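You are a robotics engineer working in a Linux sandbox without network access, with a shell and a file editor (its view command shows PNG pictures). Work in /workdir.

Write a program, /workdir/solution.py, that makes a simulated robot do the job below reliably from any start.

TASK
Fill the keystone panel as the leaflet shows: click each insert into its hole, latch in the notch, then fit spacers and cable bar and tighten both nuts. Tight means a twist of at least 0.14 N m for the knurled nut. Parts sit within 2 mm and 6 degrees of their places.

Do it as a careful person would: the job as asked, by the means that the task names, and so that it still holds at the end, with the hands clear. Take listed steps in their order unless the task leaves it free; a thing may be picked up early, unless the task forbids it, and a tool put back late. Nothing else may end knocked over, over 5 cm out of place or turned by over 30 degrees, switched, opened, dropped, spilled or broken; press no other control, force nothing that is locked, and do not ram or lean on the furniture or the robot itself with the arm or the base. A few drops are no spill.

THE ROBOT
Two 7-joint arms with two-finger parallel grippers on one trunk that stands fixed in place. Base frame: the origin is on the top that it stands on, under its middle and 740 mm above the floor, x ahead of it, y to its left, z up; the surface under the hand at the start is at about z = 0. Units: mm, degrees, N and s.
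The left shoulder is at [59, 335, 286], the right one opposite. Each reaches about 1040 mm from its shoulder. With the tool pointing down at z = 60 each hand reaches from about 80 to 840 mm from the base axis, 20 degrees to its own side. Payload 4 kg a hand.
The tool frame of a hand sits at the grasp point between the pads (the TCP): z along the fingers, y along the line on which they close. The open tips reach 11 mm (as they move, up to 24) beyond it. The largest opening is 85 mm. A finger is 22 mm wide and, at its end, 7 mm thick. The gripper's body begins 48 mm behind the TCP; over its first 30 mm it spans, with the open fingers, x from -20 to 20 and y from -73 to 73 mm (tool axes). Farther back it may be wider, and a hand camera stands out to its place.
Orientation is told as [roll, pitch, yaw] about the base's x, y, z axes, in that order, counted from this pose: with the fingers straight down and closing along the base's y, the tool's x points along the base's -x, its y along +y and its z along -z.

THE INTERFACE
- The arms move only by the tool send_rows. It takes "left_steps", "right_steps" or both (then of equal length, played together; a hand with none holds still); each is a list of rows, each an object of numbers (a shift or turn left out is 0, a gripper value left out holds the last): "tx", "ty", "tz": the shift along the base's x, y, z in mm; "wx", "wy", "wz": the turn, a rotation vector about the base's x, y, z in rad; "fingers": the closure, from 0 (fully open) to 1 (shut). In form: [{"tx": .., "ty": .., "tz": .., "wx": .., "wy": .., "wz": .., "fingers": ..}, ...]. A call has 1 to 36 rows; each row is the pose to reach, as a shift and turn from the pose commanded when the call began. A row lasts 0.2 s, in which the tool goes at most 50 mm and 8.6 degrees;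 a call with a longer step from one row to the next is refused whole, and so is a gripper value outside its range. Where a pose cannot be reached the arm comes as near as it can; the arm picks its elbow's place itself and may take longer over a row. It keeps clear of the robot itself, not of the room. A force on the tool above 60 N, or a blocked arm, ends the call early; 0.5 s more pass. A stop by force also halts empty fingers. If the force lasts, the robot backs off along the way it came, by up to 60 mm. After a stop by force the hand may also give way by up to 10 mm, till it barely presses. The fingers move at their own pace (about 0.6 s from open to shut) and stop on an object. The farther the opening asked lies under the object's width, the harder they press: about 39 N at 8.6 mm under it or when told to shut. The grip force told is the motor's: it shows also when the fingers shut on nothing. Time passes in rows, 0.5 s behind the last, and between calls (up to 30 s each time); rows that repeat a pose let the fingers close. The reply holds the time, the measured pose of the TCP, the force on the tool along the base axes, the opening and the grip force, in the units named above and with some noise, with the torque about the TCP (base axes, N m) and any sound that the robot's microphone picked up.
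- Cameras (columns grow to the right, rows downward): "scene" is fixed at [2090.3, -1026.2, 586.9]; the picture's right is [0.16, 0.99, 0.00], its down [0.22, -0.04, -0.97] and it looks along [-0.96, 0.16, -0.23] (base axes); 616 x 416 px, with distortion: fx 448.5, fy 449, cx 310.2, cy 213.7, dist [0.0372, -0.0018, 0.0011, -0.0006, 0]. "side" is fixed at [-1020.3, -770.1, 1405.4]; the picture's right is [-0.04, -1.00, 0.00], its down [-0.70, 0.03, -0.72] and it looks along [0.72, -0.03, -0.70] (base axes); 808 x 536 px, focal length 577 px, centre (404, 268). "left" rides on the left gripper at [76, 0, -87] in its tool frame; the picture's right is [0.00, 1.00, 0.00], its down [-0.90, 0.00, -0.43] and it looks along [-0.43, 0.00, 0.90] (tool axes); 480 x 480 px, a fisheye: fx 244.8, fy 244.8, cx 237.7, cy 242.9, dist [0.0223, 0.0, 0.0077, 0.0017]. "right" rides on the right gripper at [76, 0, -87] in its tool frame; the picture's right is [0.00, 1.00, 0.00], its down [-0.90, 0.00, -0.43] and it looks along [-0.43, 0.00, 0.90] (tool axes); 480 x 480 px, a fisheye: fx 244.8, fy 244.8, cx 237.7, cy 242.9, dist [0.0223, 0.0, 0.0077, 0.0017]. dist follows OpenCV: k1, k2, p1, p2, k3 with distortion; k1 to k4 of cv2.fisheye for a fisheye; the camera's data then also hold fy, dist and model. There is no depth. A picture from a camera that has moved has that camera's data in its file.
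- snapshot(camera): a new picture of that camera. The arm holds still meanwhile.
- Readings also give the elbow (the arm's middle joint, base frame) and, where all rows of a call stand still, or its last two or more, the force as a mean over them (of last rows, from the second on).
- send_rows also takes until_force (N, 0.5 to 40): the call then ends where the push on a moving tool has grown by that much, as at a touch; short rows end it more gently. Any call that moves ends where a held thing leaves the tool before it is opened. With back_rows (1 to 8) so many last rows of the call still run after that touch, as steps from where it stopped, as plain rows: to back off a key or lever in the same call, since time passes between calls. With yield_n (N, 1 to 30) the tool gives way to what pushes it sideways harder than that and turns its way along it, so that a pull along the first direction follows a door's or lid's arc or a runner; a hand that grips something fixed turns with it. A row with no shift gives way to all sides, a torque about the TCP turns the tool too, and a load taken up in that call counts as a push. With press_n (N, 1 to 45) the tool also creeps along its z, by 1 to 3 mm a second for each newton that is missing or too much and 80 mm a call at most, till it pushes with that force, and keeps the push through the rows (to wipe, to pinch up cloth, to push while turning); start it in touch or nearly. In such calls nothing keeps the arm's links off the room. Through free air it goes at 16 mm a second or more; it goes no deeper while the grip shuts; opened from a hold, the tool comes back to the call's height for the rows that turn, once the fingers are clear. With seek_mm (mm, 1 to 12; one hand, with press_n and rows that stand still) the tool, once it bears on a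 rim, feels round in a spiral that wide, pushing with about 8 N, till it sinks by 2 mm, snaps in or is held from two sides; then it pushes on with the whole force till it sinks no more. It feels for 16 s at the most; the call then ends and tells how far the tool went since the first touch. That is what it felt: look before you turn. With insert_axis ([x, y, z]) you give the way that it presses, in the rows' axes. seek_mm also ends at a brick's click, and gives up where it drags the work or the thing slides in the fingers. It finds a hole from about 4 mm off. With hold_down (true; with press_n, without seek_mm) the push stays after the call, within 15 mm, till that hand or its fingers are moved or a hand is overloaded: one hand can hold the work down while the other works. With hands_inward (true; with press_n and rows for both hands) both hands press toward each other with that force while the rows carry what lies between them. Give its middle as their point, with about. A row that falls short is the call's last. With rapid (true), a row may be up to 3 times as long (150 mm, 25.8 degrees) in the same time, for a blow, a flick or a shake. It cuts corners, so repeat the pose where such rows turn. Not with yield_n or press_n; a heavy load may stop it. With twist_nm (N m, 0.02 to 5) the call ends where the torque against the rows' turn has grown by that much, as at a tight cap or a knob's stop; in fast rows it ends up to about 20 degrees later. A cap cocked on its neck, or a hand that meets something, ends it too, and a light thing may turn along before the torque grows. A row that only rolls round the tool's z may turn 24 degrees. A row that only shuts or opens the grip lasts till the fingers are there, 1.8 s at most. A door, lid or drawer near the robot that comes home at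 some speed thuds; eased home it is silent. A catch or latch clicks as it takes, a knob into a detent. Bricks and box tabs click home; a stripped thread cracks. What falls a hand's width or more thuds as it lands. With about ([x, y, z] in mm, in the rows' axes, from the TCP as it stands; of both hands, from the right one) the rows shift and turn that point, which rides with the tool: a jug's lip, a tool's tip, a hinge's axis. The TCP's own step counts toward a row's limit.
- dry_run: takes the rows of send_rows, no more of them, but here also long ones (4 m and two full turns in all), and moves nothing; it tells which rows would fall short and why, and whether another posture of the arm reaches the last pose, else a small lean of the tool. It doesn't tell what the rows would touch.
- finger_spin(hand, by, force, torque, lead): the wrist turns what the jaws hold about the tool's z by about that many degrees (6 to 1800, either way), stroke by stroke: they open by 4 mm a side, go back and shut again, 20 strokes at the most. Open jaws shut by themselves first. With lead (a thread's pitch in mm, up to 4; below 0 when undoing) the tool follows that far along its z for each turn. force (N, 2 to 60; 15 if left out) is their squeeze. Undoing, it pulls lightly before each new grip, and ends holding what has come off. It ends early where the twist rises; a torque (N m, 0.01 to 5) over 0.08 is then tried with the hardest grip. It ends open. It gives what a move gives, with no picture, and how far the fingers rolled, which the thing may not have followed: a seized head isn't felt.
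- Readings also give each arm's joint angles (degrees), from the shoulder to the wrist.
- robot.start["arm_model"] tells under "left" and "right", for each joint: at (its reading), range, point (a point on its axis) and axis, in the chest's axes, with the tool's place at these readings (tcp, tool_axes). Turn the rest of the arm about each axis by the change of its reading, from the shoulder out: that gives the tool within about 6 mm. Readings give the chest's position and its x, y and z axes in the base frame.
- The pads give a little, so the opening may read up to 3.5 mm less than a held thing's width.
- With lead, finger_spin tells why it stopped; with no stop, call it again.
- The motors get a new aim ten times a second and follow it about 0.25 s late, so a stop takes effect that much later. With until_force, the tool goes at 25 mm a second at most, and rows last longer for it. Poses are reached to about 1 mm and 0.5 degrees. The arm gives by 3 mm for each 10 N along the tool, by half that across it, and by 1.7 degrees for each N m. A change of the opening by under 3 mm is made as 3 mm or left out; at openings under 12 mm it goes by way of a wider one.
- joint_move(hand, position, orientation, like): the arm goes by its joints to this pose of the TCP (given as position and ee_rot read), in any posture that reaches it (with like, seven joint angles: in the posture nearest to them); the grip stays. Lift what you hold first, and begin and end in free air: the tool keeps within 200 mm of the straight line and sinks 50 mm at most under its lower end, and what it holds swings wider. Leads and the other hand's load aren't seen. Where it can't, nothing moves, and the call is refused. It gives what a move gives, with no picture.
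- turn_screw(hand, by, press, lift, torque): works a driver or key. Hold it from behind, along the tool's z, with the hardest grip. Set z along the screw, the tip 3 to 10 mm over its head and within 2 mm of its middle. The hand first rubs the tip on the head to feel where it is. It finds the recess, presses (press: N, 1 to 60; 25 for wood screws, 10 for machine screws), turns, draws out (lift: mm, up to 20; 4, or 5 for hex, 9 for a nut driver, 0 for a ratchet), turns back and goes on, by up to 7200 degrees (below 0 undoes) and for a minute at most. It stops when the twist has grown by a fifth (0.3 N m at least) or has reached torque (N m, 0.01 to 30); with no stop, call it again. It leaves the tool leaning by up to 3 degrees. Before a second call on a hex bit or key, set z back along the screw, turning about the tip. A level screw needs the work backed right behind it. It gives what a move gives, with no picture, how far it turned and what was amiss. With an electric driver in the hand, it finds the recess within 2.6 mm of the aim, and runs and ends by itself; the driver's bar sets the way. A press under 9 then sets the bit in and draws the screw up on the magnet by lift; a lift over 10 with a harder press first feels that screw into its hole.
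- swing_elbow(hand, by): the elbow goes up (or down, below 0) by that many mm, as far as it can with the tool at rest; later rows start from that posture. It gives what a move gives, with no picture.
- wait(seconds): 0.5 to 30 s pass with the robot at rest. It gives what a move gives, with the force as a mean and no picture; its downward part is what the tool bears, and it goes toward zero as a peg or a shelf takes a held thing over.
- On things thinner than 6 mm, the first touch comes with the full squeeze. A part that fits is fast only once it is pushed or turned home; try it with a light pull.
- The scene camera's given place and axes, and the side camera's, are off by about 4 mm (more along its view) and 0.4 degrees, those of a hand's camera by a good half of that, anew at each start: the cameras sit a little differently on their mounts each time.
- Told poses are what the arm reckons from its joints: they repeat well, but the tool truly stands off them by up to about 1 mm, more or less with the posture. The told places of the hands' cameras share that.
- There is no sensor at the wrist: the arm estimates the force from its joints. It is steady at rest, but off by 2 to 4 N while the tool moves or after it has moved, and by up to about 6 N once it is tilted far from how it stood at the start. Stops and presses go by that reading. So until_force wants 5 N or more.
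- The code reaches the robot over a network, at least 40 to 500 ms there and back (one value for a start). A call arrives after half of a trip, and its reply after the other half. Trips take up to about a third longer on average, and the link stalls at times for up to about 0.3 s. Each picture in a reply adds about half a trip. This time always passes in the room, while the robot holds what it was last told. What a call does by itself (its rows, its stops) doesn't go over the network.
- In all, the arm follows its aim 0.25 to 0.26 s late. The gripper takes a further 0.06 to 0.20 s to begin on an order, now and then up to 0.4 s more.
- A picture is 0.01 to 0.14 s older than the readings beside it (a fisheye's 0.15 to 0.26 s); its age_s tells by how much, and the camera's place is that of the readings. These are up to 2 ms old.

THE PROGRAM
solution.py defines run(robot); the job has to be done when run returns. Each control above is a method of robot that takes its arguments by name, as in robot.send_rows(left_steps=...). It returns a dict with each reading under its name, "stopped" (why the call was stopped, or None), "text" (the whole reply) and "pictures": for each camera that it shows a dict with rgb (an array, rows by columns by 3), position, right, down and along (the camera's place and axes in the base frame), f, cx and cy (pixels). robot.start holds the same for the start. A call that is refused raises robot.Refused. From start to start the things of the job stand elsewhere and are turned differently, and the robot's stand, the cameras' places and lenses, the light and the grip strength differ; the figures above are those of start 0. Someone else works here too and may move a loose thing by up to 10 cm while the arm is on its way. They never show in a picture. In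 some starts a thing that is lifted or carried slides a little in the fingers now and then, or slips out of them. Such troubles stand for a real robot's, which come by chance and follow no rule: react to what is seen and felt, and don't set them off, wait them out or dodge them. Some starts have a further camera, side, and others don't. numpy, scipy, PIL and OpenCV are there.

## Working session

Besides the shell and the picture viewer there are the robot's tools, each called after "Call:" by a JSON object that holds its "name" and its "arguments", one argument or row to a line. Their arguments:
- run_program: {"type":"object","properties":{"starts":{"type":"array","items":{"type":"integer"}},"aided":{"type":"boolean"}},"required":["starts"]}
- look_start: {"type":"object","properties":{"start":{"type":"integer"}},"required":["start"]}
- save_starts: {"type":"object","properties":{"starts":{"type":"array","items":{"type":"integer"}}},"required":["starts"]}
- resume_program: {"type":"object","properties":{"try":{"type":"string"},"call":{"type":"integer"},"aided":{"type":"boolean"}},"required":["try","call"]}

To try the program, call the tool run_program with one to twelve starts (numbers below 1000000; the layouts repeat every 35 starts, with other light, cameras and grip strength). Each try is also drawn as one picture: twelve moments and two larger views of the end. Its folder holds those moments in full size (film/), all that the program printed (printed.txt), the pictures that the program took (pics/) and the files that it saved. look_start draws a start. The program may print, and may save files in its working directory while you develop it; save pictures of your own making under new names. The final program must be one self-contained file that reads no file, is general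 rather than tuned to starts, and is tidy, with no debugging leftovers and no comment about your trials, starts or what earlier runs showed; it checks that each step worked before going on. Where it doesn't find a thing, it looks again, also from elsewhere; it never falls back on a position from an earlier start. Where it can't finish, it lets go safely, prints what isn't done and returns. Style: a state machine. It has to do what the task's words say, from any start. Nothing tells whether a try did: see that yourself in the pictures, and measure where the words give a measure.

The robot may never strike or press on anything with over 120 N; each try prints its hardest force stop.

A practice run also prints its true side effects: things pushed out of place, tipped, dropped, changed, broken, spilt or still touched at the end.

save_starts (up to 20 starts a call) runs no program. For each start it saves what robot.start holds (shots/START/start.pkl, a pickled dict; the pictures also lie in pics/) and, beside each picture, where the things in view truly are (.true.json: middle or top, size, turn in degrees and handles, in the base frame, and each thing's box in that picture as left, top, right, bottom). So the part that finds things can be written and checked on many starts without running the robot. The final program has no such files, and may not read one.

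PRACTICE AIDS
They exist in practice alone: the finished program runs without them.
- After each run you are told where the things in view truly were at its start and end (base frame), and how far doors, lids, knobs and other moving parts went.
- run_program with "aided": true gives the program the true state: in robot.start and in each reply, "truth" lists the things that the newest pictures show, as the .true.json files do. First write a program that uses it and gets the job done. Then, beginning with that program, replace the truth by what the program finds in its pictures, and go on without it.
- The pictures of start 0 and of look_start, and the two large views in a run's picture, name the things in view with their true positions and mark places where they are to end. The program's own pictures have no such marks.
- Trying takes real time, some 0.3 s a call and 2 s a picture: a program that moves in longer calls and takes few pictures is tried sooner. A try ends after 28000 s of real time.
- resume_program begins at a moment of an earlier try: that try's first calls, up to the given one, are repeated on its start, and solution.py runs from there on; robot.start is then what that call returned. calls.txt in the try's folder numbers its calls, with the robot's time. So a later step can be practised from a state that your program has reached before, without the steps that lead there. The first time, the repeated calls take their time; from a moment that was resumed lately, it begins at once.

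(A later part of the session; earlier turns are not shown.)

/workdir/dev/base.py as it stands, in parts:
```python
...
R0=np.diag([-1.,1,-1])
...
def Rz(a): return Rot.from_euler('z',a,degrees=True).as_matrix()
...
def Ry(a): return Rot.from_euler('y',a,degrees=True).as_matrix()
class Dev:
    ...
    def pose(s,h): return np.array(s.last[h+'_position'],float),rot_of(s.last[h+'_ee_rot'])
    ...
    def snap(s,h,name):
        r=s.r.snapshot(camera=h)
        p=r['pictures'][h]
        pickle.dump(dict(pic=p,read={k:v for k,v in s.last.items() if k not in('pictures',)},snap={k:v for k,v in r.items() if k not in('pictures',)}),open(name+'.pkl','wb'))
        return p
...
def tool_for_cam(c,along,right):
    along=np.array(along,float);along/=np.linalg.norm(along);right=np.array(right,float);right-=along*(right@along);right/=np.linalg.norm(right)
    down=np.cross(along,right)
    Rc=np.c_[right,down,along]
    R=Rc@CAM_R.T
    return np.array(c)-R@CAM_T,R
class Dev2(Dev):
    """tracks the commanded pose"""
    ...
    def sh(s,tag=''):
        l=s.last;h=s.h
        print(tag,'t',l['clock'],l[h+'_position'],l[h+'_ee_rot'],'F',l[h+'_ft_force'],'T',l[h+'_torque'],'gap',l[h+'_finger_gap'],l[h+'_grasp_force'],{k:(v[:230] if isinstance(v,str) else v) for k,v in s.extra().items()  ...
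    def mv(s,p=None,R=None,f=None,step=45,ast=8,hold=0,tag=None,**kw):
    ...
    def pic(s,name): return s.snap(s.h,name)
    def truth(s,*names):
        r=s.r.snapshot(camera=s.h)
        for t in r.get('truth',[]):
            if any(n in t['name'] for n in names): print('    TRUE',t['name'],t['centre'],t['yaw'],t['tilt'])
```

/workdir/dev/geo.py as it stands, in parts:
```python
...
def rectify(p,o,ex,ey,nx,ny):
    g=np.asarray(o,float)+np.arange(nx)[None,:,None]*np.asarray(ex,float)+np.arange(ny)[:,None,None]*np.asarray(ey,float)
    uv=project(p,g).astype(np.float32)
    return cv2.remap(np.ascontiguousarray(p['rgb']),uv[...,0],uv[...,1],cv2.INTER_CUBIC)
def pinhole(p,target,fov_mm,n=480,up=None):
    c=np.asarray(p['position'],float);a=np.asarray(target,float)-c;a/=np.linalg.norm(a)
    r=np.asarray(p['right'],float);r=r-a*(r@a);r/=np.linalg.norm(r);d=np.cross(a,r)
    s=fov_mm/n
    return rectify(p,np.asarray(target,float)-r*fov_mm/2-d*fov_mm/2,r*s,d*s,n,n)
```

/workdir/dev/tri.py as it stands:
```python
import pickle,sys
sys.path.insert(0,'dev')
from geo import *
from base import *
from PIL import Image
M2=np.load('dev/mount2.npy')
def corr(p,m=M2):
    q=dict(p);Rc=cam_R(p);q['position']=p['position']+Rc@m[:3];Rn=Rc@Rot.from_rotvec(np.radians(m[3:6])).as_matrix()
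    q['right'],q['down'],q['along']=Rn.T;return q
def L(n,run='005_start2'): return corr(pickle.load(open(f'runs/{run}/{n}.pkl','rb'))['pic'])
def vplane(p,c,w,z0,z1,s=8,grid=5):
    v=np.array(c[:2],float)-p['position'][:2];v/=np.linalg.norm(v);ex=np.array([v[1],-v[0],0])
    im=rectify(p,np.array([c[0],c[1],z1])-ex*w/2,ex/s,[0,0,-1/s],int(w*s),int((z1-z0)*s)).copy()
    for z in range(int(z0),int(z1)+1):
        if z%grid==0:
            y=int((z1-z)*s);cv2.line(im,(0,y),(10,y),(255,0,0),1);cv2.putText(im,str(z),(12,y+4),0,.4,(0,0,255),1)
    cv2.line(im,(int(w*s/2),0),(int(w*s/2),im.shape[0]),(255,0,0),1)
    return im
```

View /workdir/pics/m.png

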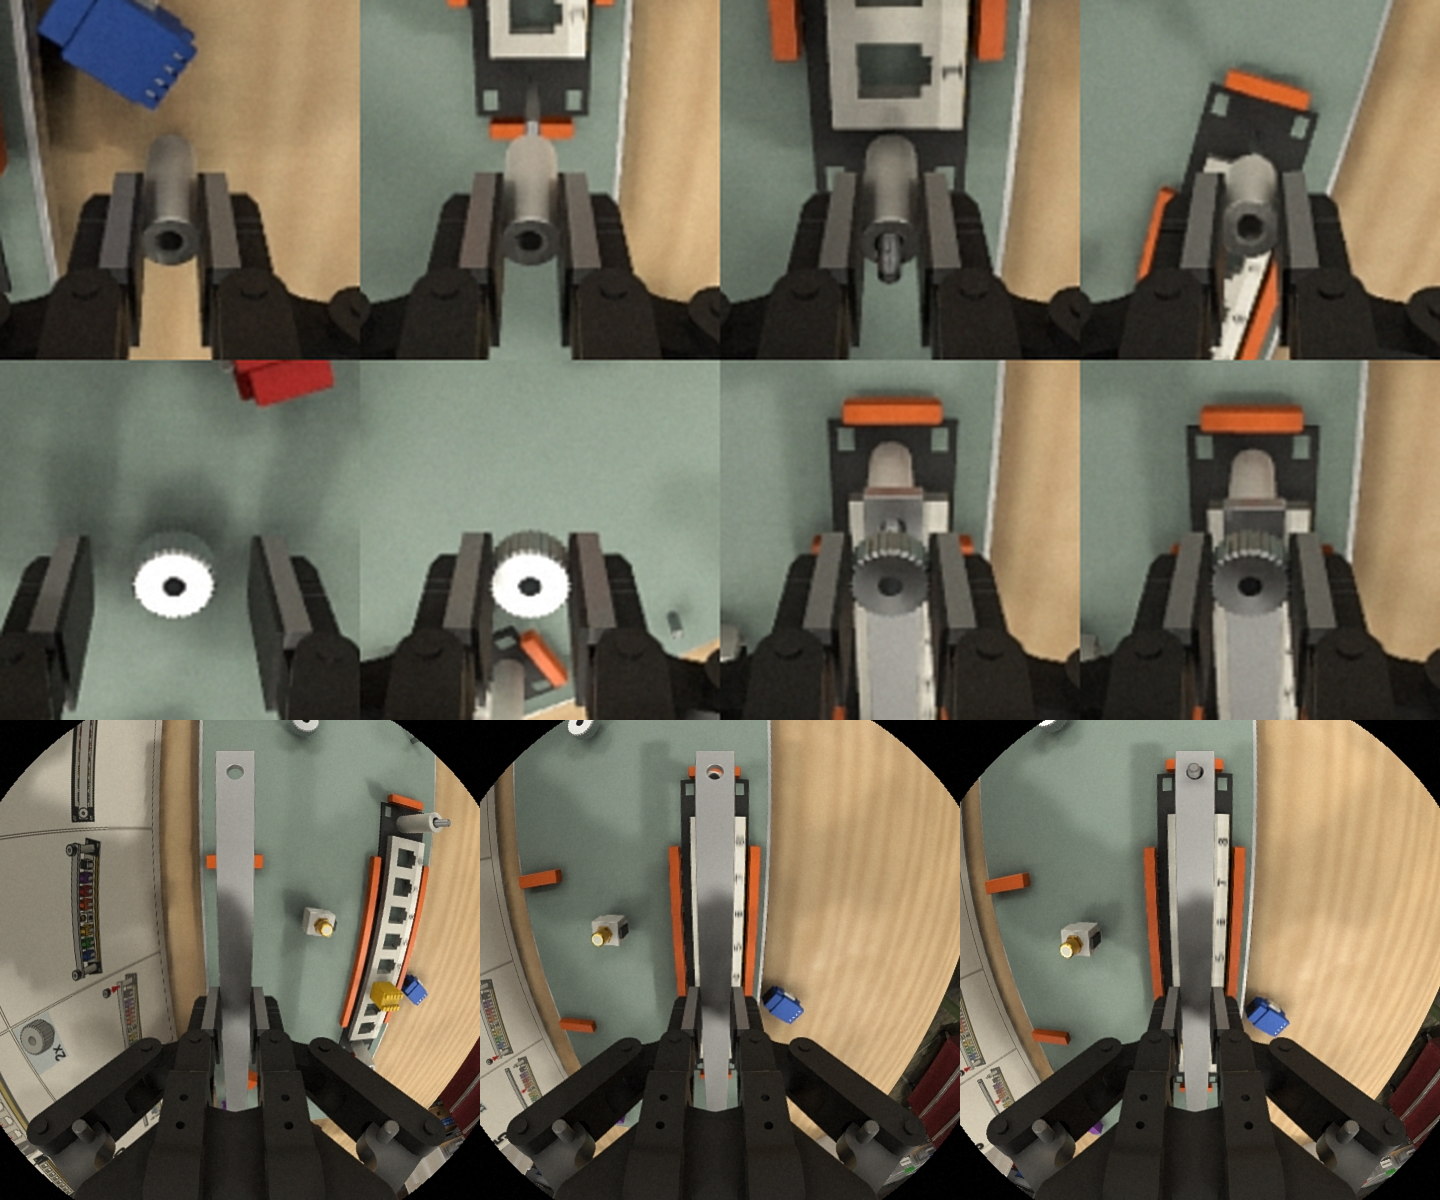

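```bash
cd /workdir; cat > dev/e7.py <<'E'
def run(robot):
    d=Dev2(robot)
    for i in range(5):
        d.last=robot.finger_spin(hand='right',by=1800,force=15,torque=0.2,lead=0.8); d.sh('spin'); 
        print({k:v for k,v in d.last.items() if k.startswith('right')})
        d.pic(f'sp{i}'); d.truth('nut','bar')
        if d.last['stopped']: break
    d.cp,d.cR=d.pose('right')
    d.mv(d.cp+[0,0,40]); d.pic('end')
E
cat dev/base.py dev/e7.py > solution.py
```

```text
(no output)
```

Call:
{"name": "resume_program", "arguments": {
  "try": "009_start2",
  "call": 178,
  "aided": true
}}

```text
start 2: the program ran to its end; ended at 400 s after 11 calls; force stops 0; side effects: none; picture: runs/010_start2/film.png
truly, at the start (base frame, mm): bar spacer middle [383.0, -172.0, 20.0], turned -6.0 degrees; bar spacer middle [755.0, -130.0, 34.0], turned -53.0 degrees; cable bar middle [470.0, 36.0, 26.0], turned 0.0 degrees; panel jack middle [422.0, -160.0, 9.0], turned 46.0 degrees; panel jack middle [204.0, -171.0, 9.0], turned -152.0 degrees; panel jack middle [330.0, -26.0, 31.0], turned 12.0 degrees; coax coupler middle [498.0, -26.0, 31.0], turned -5.0 degrees; panel jack middle [316.0, 30.0, 23.0], turned -120.0 degrees; panel jack middle [694.0, 32.0, 23.0], turned -110.0 degrees; panel jack middle [241.0, 41.0, 23.0], turned -168.0 degrees; blanking insert middle [125.0, -103.0, 9.0], turned -129.0 degrees; knurled nut middle [647.0, -12.0, 22.0], turned -130.0 degrees; knurled nut middle [771.0, 24.0, 8.0], turned 77.0 degrees; keystone panel leaflet middle [470.0, 193.0, 133.0], turned -1.0 degrees; keystone panel middle [470.0, -100.0, 41.0], turned 0.0 degrees; panel work board middle [470.0, -38.0, 14.0], turned 0.0 degrees
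truly, at the end (base frame, mm): bar spacer middle [358.0, -101.0, 36.0], turned -6.0 degrees; bar spacer middle [582.0, -101.0, 36.0], turned -45.0 degrees; cable bar middle [470.0, -101.0, 59.0], turned 0.0 degrees; panel jack middle [422.0, -160.0, 9.0], turned 46.0 degrees; panel jack middle [204.0, -171.0, 9.0], turned -152.0 degrees; panel jack middle [434.0, -101.0, 33.0], turned 0.0 degrees; coax coupler middle [498.0, -26.0, 31.0], turned -5.0 degrees; panel jack middle [316.0, 30.0, 23.0], turned -119.0 degrees; panel jack middle [694.0, 32.0, 23.0], turned -110.0 degrees; panel jack middle [241.0, 41.0, 23.0], turned -167.0 degrees; blanking insert middle [125.0, -103.0, 9.0], turned -129.0 degrees; knurled nut middle [582.0, -101.0, 69.0], turned 152.0 degrees; knurled nut middle [771.0, 24.0, 8.0], turned 77.0 degrees; keystone panel middle [470.0, -101.0, 41.0], turned 0.0 degrees; panel work board middle [470.0, -38.0, 14.0], turned 0.0 degrees; keystone panel leaflet middle [470.0, 193.0, 133.0], turned -1.0 degrees
spin t 279.7 [581.9, -100.5, 94.2] [-0.1, -0.5, 9.0] F [0.5, -0.9, 0.5] T [0.09, 0.14, -0.02] gap 29.3 0.1 {'fingers rolled': 890.0, 'strokes': 6}
{'right_position': [581.9, -100.5, 94.2], 'right_ee_rot': [-0.1, -0.5, 9.0], 'right_ft_force': [0.5, -0.9, 0.5], 'right_mean force': [0.37, -0.85, 0.64], 'right_torque': [0.09, 0.14, -0.02], 'right_finger_gap': 29.3, 'right_grasp_force': 0.1, 'right_joint angles': [44.5, 50.9, 40.1, 77.9, -34.0, 62.9, -170.7], 'right_elbow': [299.8, -104.1, 548.0]}
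    TRUE bar spacer [357.0, -100.0, 36.0] -6.0 0
    TRUE bar spacer [582.0, -101.0, 36.0] -45.0 0
    TRUE cable bar [470.0, -101.0, 59.0] 0.0 0
    TRUE knurled nut [582.0, -101.0, 72.0] -4.0 0
    TRUE knurled nut [771.0, 24.0, 8.0] 77.0 0
spin t 350.3 [580.9, -100.3, 93.2] [-1.1, -0.3, 9.3] F [0.4, -1.1, 1.1] T [0.32, 0.11, -0.07] gap 29.3 0.2 {'fingers rolled': 900.0, 'strokes': 6}
{'right_position': [580.9, -100.3, 93.2], 'right_ee_rot': [-1.1, -0.3, 9.3], 'right_ft_force': [0.4, -1.1, 1.1], 'right_mean force': [0.22, -1.17, 1.02], 'right_torque': [0.32, 0.11, -0.07], 'right_finger_gap': 29.3, 'right_grasp_force': 0.2, 'right_joint angles': [46.1, 51.9, 42.7, 77.6, -35.1, 63.9, -170.1], 'right_elbow': [297.1, -93.9, 542.2]}
    TRUE bar spacer [357.0, -100.0, 36.0] -6.0 0
    TRUE bar spacer [582.0, -101.0, 36.0] -45.0 0
    TRUE cable bar [470.0, -101.0, 59.0] 0.0 0
    TRUE knurled nut [582.0, -101.0, 70.0] 175.0 0
    TRUE knurled nut [771.0, 24.0, 8.0] 77.0 0
spin t 398.1 [581.6, -100.2, 91.6] [0.5, 1.3, 166.8] F [1.2, -1.0, 1.0] T [0.27, 0.2, -0.09] gap 29.3 0.1 {'stopped': 'the twist at the wrist rose to the torque asked for', 'fingers rolled': 373.0, 'strokes': 5}
{'right_position': [581.6, -100.2, 91.6], 'right_ee_rot': [0.5, 1.3, 166.8], 'right_ft_force': [1.2, -1.0, 1.0], 'right_mean force': [1.15, -0.91, 1.2], 'right_torque': [0.27, 0.2, -0.09], 'right_finger_gap': 29.3, 'right_grasp_force': 0.1, 'right_joint angles': [26.5, 46.3, 4.0, 77.6, -2.0, 55.4, -35.8], 'right_elbow': [335.1, -199.1, 575.9]}
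    TRUE bar spacer [358.0, -101.0, 36.0] -6.0 0
    TRUE bar spacer [582.0, -101.0, 36.0] -45.0 0
    TRUE cable bar [470.0, -101.0, 59.0] 0.0 0
    TRUE knurled nut [582.0, -101.0, 69.0] 152.0 0
    TRUE knurled nut [771.0, 24.0, 8.0] 77.0 0
```

```bash
cd /workdir; cut -c1-700 runs/010_start2/printed.txt | grep -v -E "board|leaflet|spacer"
```

```text
spin t 279.7 [581.9, -100.5, 94.2] [-0.1, -0.5, 9.0] F [0.5, -0.9, 0.5] T [0.09, 0.14, -0.02] gap 29.3 0.1 {'fingers rolled': 890.0, 'strokes': 6}
{'right_position': [581.9, -100.5, 94.2], 'right_ee_rot': [-0.1, -0.5, 9.0], 'right_ft_force': [0.5, -0.9, 0.5], 'right_mean force': [0.37, -0.85, 0.64], 'right_torque': [0.09, 0.14, -0.02], 'right_finger_gap': 29.3, 'right_grasp_force': 0.1, 'right_joint angles': [44.5, 50.9, 40.1, 77.9, -34.0, 62.9, -170.7], 'right_elbow': [299.8, -104.1, 548.0]}
    TRUE cable bar [470.0, -101.0, 59.0] 0.0 0
    TRUE knurled nut [582.0, -101.0, 72.0] -4.0 0
    TRUE knurled nut [771.0, 24.0, 8.0] 77.0 0
spin t 350.3 [580.9, -100.3, 93.2] [-1.1, -0.3, 9.3] F [0.4, -1.1, 1.1] T [0.32, 0.11, -0.07] gap 29.3 0.2 {'fingers rolled': 900.0, 'strokes': 6}
{'right_position': [580.9, -100.3, 93.2], 'right_ee_rot': [-1.1, -0.3, 9.3], 'right_ft_force': [0.4, -1.1, 1.1], 'right_mean force': [0.22, -1.17, 1.02], 'right_torque': [0.32, 0.11, -0.07], 'right_finger_gap': 29.3, 'right_grasp_force': 0.2, 'right_joint angles': [46.1, 51.9, 42.7, 77.6, -35.1, 63.9, -170.1], 'right_elbow': [297.1, -93.9, 542.2]}
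    TRUE cable bar [470.0, -101.0, 59.0] 0.0 0
    TRUE knurled nut [582.0, -101.0, 70.0] 175.0 0
    TRUE knurled nut [771.0, 24.0, 8.0] 77.0 0
spin t 398.1 [581.6, -100.2, 91.6] [0.5, 1.3, 166.8] F [1.2, -1.0, 1.0] T [0.27, 0.2, -0.09] gap 29.3 0.1 {'stopped': 'the twist at the wrist rose to the torque asked for', 'fingers rolled': 373.0, 'strokes': 5}
{'right_position': [581.6, -100.2, 91.6], 'right_ee_rot': [0.5, 1.3, 166.8], 'right_ft_force': [1.2, -1.0, 1.0], 'right_mean force': [1.15, -0.91, 1.2], 'right_torque': [0.27, 0.2, -0.09], 'right_finger_gap': 29.3, 'right_grasp_force': 0.1, 'right_joint angles': [26.5, 46.3, 4.0, 77.6, -2.0, 55.4, -35.8], 'right_elbow': [335.1, -199.1, 575.9]}
    TRUE cable bar [470.0, -101.0, 59.0] 0.0 0
    TRUE knurled nut [582.0, -101.0, 69.0] 152.0 0
    TRUE knurled nut [771.0, 24.0, 8.0] 77.0 0
```

```bash
cd /workdir; ls runs/009_start2/film; python3 -c "
from PIL import Image
im=Image.open('runs/009_start2/film.png');print(im.size)
import glob
print(Image.open(sorted(glob.glob('runs/009_start2/film/*'))[3]).size)"
```

```text
00_83s.png
01_94s.png
02_99s.png
03_111s.png
04_126s.png
05_132s.png
06_147s.png
07_156s.png
08_175s.png
09_195s.png
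10_205s.png
11_220s.png
(1280, 1000)
(640, 400)
```

View /workdir/runs/009_start2/film.png

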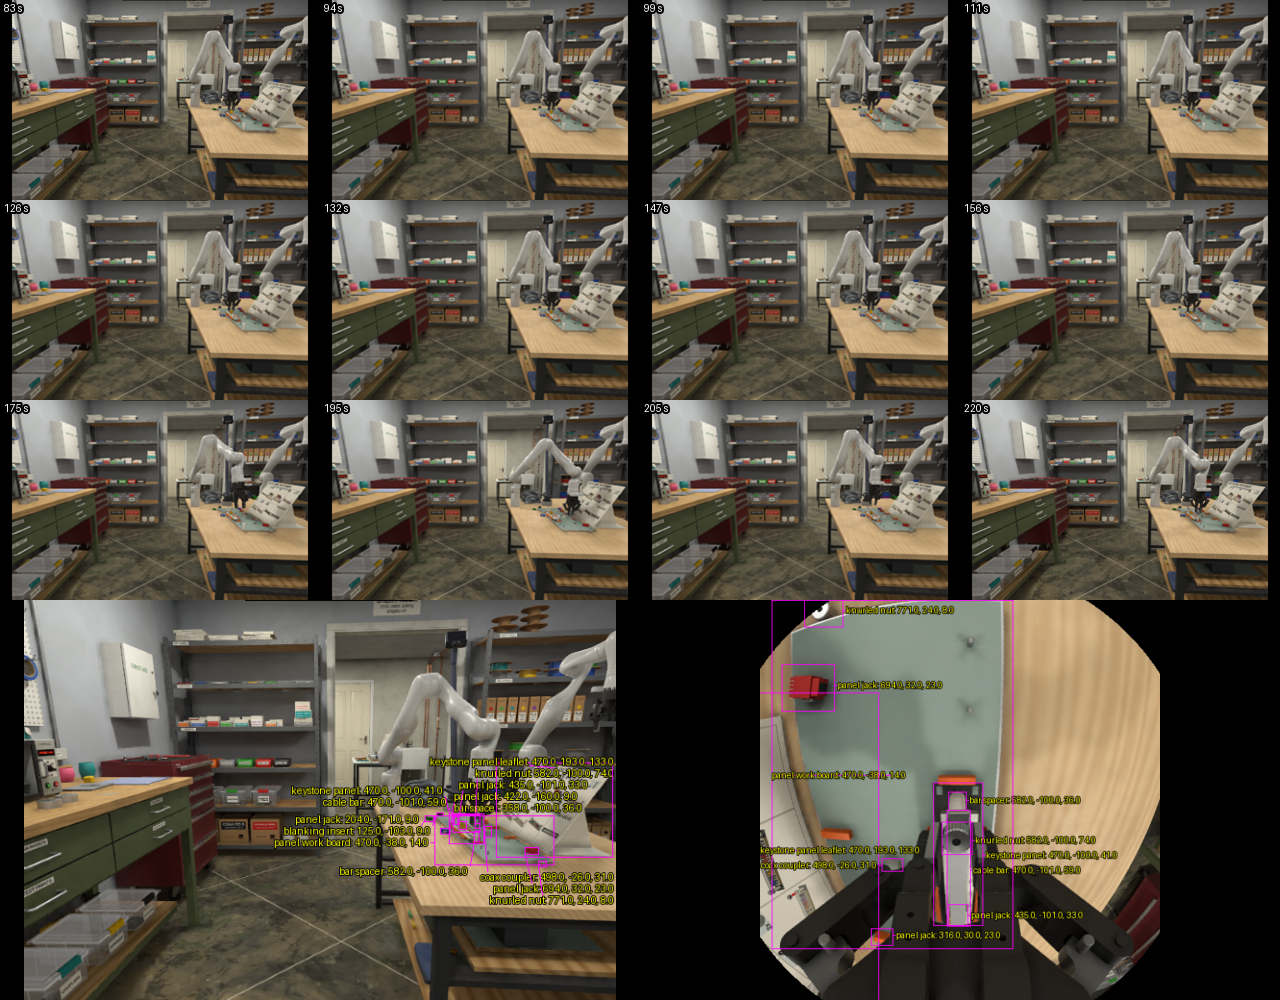

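```bash
cd /workdir; cat > dev/e8.py <<'E'
def run(robot):
    t0=time.time()
    d=Dev2(robot); l=Dev2(robot,'left')
    nuts=[t for t in robot.start['truth'] if 'nut' in t['name'] and t['tilt']>30]
    l.mv([430,200,400]); l.mv([430,330,420])
    p,R=tool_for_cam([430,170,470],[0,-.94,-.34],[-1,0,0]); l.mv(p,R,tag='left')
    d.mv([430,-150,300],Rz(-90)@R0); d.mv([430,-90,300],Rz(-180)@R0,f=0.6,tag='r'); d.snap('left','h0')
    d.mv([430,-90,300],Rz(-90)@R0); d.snap('left','h1')
    d.mv([430,-90,300],Rz(-90)@R0,f=0.0,hold=3); d.snap('left','h2')
    l.mv([350,450,400],R0)
    d.mv([250,-130,150],Rz(-30)@R0@Ry(10),tag='mast'); d.pic('m0')
    d.mv([200,-60,150],Rz(-30)@R0@Ry(0),tag='mast'); d.pic('m1')
    d.mv([250,-130,150],Rz(-90)@R0,tag='mast'); d.pic('m2')
    c=np.array(nuts[0]['centre'])
    for i,(dy,tl) in enumerate(((0,-30),(-60,-45))):
        R=Rz(-10)@R0@Ry(tl)
        d.mv([c[0]-80,c[1]+dy-20,100],R); d.mv([c[0]-50,c[1]+dy,55 if i else 45],R,tag='nut'); d.pic(f'n{i}'); d.mv(d.cp+[0,0,60])
    print('real',time.time()-t0,t0)
E
cat dev/base.py dev/e8.py > solution.py
```

```text
(no output)
```

Call:
{"name": "run_program", "arguments": {
  "starts": [10,16],
  "aided": true
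}}

```text
start 10: the program ran to its end; ended at 37 s after 25 calls; force stops 0; side effects: none; picture: runs/011_start10/film.png
truly, at the start (base frame, mm): bar spacer middle [715.0, -168.0, 20.0], turned 151.0 degrees; bar spacer middle [647.0, -192.0, 20.0], turned -7.0 degrees; cable bar middle [470.0, 36.0, 26.0], turned 0.0 degrees; panel jack middle [295.0, 23.0, 23.0], turned -152.0 degrees; panel jack middle [231.0, -184.0, 9.0], turned -73.0 degrees; panel jack middle [330.0, -26.0, 31.0], turned 12.0 degrees; coax coupler middle [498.0, -26.0, 31.0], turned -5.0 degrees; panel jack middle [335.0, -166.0, 9.0], turned 154.0 degrees; panel jack middle [806.0, -42.0, 9.0], turned 39.0 degrees; panel jack middle [225.0, -47.0, 23.0], turned 10.0 degrees; blanking insert middle [183.0, -155.0, 9.0], turned -100.0 degrees; knurled nut middle [798.0, 18.0, 8.0], turned 170.0 degrees; knurled nut middle [646.0, 38.0, 22.0], turned 23.0 degrees; keystone panel leaflet middle [478.0, 182.0, 133.0], turned 2.0 degrees; keystone panel middle [470.0, -100.0, 41.0], turned 0.0 degrees; panel work board middle [470.0, -38.0, 14.0], turned 0.0 degrees
truly, at the end (base frame, mm): bar spacer middle [715.0, -168.0, 20.0], turned 151.0 degrees; bar spacer middle [647.0, -192.0, 20.0], turned -7.0 degrees; cable bar middle [470.0, 36.0, 26.0], turned 0.0 degrees; panel jack middle [295.0, 23.0, 23.0], turned -152.0 degrees; panel jack middle [231.0, -184.0, 9.0], turned -73.0 degrees; panel jack middle [330.0, -26.0, 31.0], turned 12.0 degrees; coax coupler middle [498.0, -26.0, 31.0], turned -5.0 degrees; panel jack middle [335.0, -166.0, 9.0], turned 154.0 degrees; panel jack middle [806.0, -42.0, 9.0], turned 39.0 degrees; panel jack middle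 [225.0, -47.0, 23.0], turned 10.0 degrees; blanking insert middle [183.0, -155.0, 9.0], turned -100.0 degrees; knurled nut middle [798.0, 18.0, 8.0], turned 170.0 degrees; knurled nut middle [646.0, 38.0, 22.0], turned 23.0 degrees; label feeder middle [868.0, -89.0, -133.0], turned 0.0 degrees; packing tool board middle [800.0, -50.0, -178.0], turned 0.0 degrees; panel work board middle [470.0, -38.0, 14.0], turned 0.0 degrees
truly, parts that move: brown shipping carton front bottom flap turns from 90 (shut) to 0 (open) degrees: 0 at the start, 0 to 0 on the way, 0 at the end
left t 7.1 [430.4, 75.3, 402.5] [179.3, 84.2, -90.9] F [0.3, 0.1, -0.9] T [-0.2, 0.2, 0.45] gap 85.0 0.1 {}
r t 13.1 [430.1, -89.6, 300.1] [0.0, 0.0, 179.8] F [-0.3, -1.2, -0.4] T [0.1, -0.14, -0.06] gap 33.6 0.1 {}
mast t 24.9 [248.8, -129.9, 149.6] [0.0, 10.2, -30.0] F [1.6, -1.8, -0.3] T [0.33, 0.21, -0.13] gap 84.7 0.0 {}
mast t 26.1 [199.0, -59.9, 150.8] [0.0, 0.0, -30.0] F [0.4, -1.3, 0.6] T [0.26, -0.03, -0.12] gap 84.7 0.2 {}
mast t 28.3 [250.2, -130.3, 150.3] [-0.3, -0.1, -90.2] F [-0.6, -0.9, -0.5] T [0.05, -0.1, -0.05] gap 84.7 0.1 {}
nut t 32.1 [747.8, 18.0, 45.5] [-0.1, -30.0, -10.2] F [-0.2, -0.1, -0.1] T [0.0, -0.22, -0.07] gap 84.7 0.1 {}
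nut t 35.9 [747.6, -42.1, 55.3] [-0.1, -45.1, -9.9] F [-0.3, 1.2, -1.0] T [-0.09, -0.3, -0.14] gap 84.7 0.0 {}
real 27.78619956970215 1798409490.5989878

start 16: the program ran to its end; ended at 39 s after 25 calls; force stops 0; side effects: none; picture: runs/011_start16/film.png
truly, at the start (base frame, mm): bar spacer middle [396.0, -6.0, 34.0], turned -133.0 degrees; bar spacer middle [595.0, -193.0, 20.0], turned 77.0 degrees; cable bar middle [470.0, 36.0, 26.0], turned 0.0 degrees; panel jack middle [715.0, -51.0, 23.0], turned -7.0 degrees; panel jack middle [170.0, -158.0, 9.0], turned -149.0 degrees; panel jack middle [330.0, -26.0, 31.0], turned 12.0 degrees; coax coupler middle [498.0, -26.0, 31.0], turned -5.0 degrees; panel jack middle [553.0, -165.0, 9.0], turned -35.0 degrees; panel jack middle [414.0, -50.0, 23.0], turned 150.0 degrees; panel jack middle [274.0, 42.0, 23.0], turned -86.0 degrees; blanking insert middle [423.0, -160.0, 9.0], turned -5.0 degrees; knurled nut middle [652.0, -153.0, 10.0], turned -20.0 degrees; knurled nut middle [787.0, -31.0, 8.0], turned -18.0 degrees; keystone panel leaflet middle [440.0, 188.0, 133.0], turned -1.0 degrees; panel work board middle [470.0, -38.0, 14.0], turned 0.0 degrees; keystone panel middle [470.0, -100.0, 41.0], turned 0.0 degrees
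truly, at the end (base frame, mm): bar spacer middle [396.0, -6.0, 34.0], turned -133.0 degrees; bar spacer middle [596.0, -192.0, 20.0], turned 77.0 degrees; cable bar middle [470.0, 36.0, 26.0], turned 0.0 degrees; panel jack middle [715.0, -51.0, 23.0], turned -7.0 degrees; panel jack middle [170.0, -158.0, 9.0], turned -149.0 degrees; panel jack middle [330.0, -26.0, 31.0], turned 12.0 degrees; coax coupler middle [498.0, -26.0, 31.0], turned -5.0 degrees; panel jack middle [553.0, -165.0, 9.0], turned -35.0 degrees; panel jack middle [414.0, -50.0, 23.0], turned 150.0 degrees; panel jack middle [274.0, 42.0, 23.0], turned -86.0 degrees; blanking insert middle [423.0, -160.0, 9.0], turned -5.0 degrees; knurled nut middle [652.0, -153.0, 10.0], turned -20.0 degrees; knurled nut middle [787.0, -31.0, 8.0], turned -18.0 degrees; keystone panel middle [470.0, -100.0, 41.0], turned 0.0 degrees; panel work board middle [470.0, -38.0, 14.0], turned 0.0 degrees; label feeder middle [868.0, -89.0, -133.0], turned 0.0 degrees
left t 8.2 [430.3, 76.4, 402.8] [179.0, 84.7, -91.1] F [2.9, -2.6, -2.9] T [-0.33, -0.28, -0.2] gap 85.2 0.1 {}
r t 14.2 [429.7, -89.5, 299.7] [0.1, -0.1, 179.9] F [-2.6, 0.7, -0.4] T [0.1, -0.22, -0.01] gap 34.5 0.0 {}
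mast t 26.1 [249.8, -130.3, 149.3] [0.0, 10.0, -29.6] F [-1.5, -0.5, 0.9] T [0.05, -0.16, 0.0] gap 85.2 0.0 {}
mast t 27.6 [199.6, -60.2, 150.0] [0.0, -0.3, -30.1] F [-1.8, -1.1, -2.0] T [0.31, -0.18, 0.09] gap 85.2 0.1 {}
mast t 29.9 [250.1, -130.7, 150.4] [-0.1, 0.1, -89.9] F [-0.7, 0.6, -1.9] T [0.22, 0.07, 0.05] gap 85.2 0.1 {}
nut t 33.9 [603.2, -152.9, 46.1] [0.1, -30.2, -10.4] F [2.4, -2.1, 4.2] T [0.37, 0.37, 0.1] gap 85.2 0.0 {}
nut t 37.7 [601.9, -212.6, 54.2] [-0.2, -45.0, -9.9] F [1.2, 1.5, 0.3] T [-0.09, 0.35, -0.16] gap 85.2 0.1 {}
real 29.5639386177063 1798409490.6329665
```

```bash
cd /workdir; ls runs; tail -n2 runs/01[12]*/printed.txt | cut -c1-200; python3 - <<'E'
import pickle,sys,glob
sys.path.insert(0,'dev')
from geo import *
from PIL import Image
r1=glob.glob('runs/*_start10')[0];r2=glob.glob('runs/*_start16')[0]
L=lambda n,r=r1:pickle.load(open(r+'/'+n+'.pkl','rb'))['pic']
def grid(im,s,x0,z0):
    im=im.copy()
    for x in range(-100,101,20): cv2.line(im,(int((x-x0)*s),im.shape[0]-10),(int((x-x0)*s),im.shape[0]),(255,0,0)); cv2.putText(im,str(x),(int((x-x0)*s)-10,im.shape[0]-12),0,.3,(255,0,0))
    for z in range(-20,330,20): cv2.line(im,(0,int((z0-z)*s)),(10,int((z0-z)*s)),(255,0,0)); cv2.putText(im,str(z),(12,int((z0-z)*s)+3),0,.35,(255,0,0))
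    return im
a=np.hstack([grid(rectify(L(n),[430-120,-90,300+260],[.5,0,0],[0,0,-.5],480,600),2,-120,260) for n in('h0','h1','h2')])
b=np.hstack([L(n)['rgb'] for n in ('m0','m1','m2')])
c=np.hstack([pinhole(L(n,r),t,45,360) for r,t in((r1,[798,18,8]),(r2,[652,-153,10])) for n in('n0','n1')])
Image.fromarray(np.vstack([a,b,c])).save('pics/m.png')
E
```

```text
003_start2
004_start2
005_start2
006_start2
007_start2
008_start2
009_start2
010_start2
011_start10
011_start16
==> runs/011_start10/printed.txt <==
nut t 35.9 [747.6, -42.1, 55.3] [-0.1, -45.1, -9.9] F [-0.3, 1.2, -1.0] T [-0.09, -0.3, -0.14] gap 84.7 0.0 {}
real 27.78619956970215 1798409490.5989878

==> runs/011_start16/printed.txt <==
nut t 37.7 [601.9, -212.6, 54.2] [-0.2, -45.0, -9.9] F [1.2, 1.5, 0.3] T [-0.09, 0.35, -0.16] gap 85.2 0.1 {}
real 29.5639386177063 1798409490.6329665
```

View /workdir/pics/m.png

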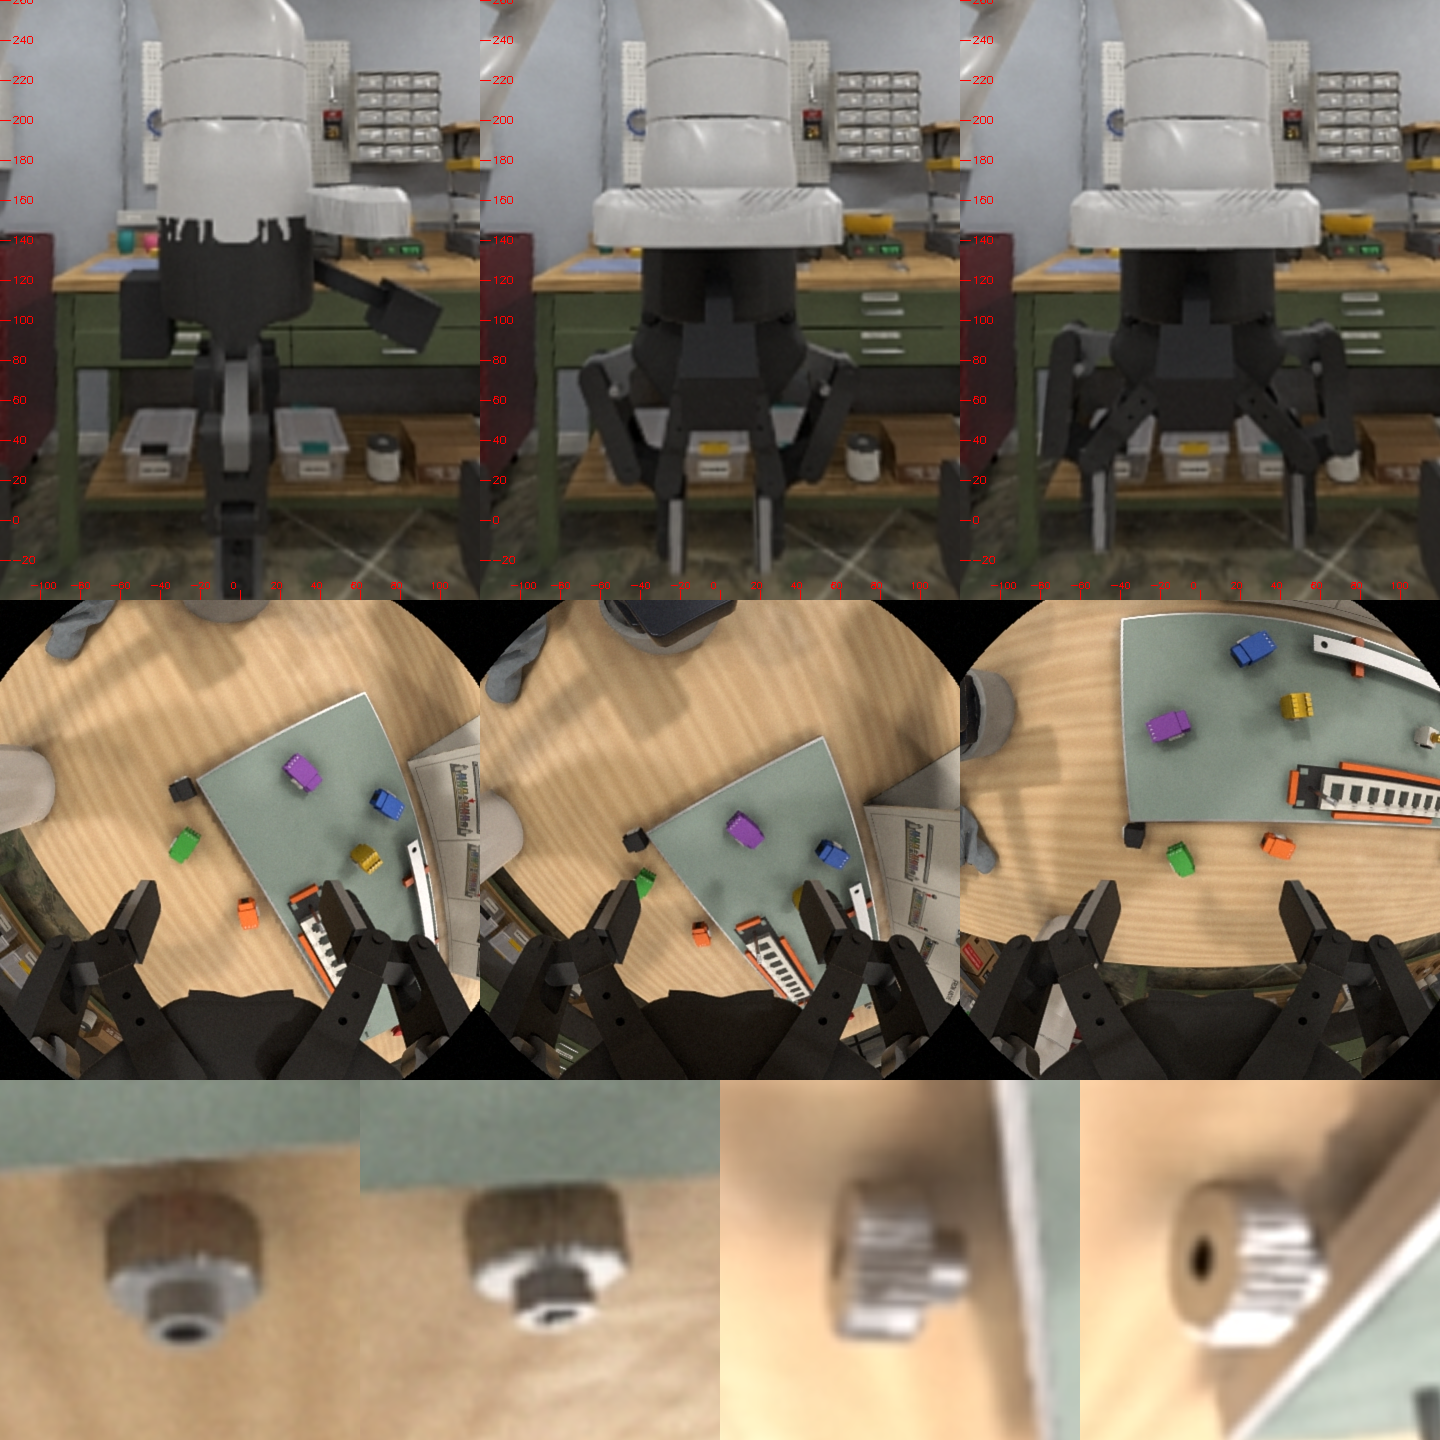

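```bash
cd /workdir; df -h . | tail -1
python3 - <<'E'
exec(open('dev/tri.py').read())
def g(im,x0,y0,s,step=10):
    im=im.copy()
    for x in range(int(x0),int(x0+im.shape[1]/s)+1):
        if x%step==0: cv2.line(im,(int((x-x0)*s),0),(int((x-x0)*s),8),(255,0,0)); cv2.putText(im,str(x),(int((x-x0)*s)-10,20),0,.35,(0,0,255))
    for y in range(int(y0),int(y0-im.shape[0]/s),-1):
        if y%step==0: cv2.line(im,(0,int((y0-y)*s)),(8,int((y0-y)*s)),(255,0,0)); cv2.putText(im,str(y),(10,int((y0-y)*s)+3),0,.35,(0,0,255))
    return im
O=np.array([469.66,-100.47,0])
def top(n,x0,y0,z,w,h,s=6,run='005_start2'): return g(rectify(L(n,run),O+[x0,y0,z],[1/s,0,0],[0,-1/s,0],w,h),x0,y0,s)
r1=np.hstack([top('pa4',70,40,16,480,480),top('pa4',70,40,24,480,480),top('pb0',70,40,24,480,480)])
r2=np.hstack([top('pa4',170,20,14,480,360),top('nut4',170,20,14,480,360),top('coax4',40,170,23,480,360)])
p=pickle.load(open('runs/011_start10/m1.pkl','rb'))['pic'];q=pickle.load(open('runs/011_start10/m2.pkl','rb'))['pic']
r3=np.hstack([g(rectify(a,[-200,150,z],[1,0,0],[0,-1,0],480,560),-200,150,1,50) for a,z in((p,0),(q,0),(p,80))])
Image.fromarray(np.vstack([r1,r2,r3])).save('pics/m.png')
E
```

```text
/dev/vda        252G  1.8G   80G   3% /
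```

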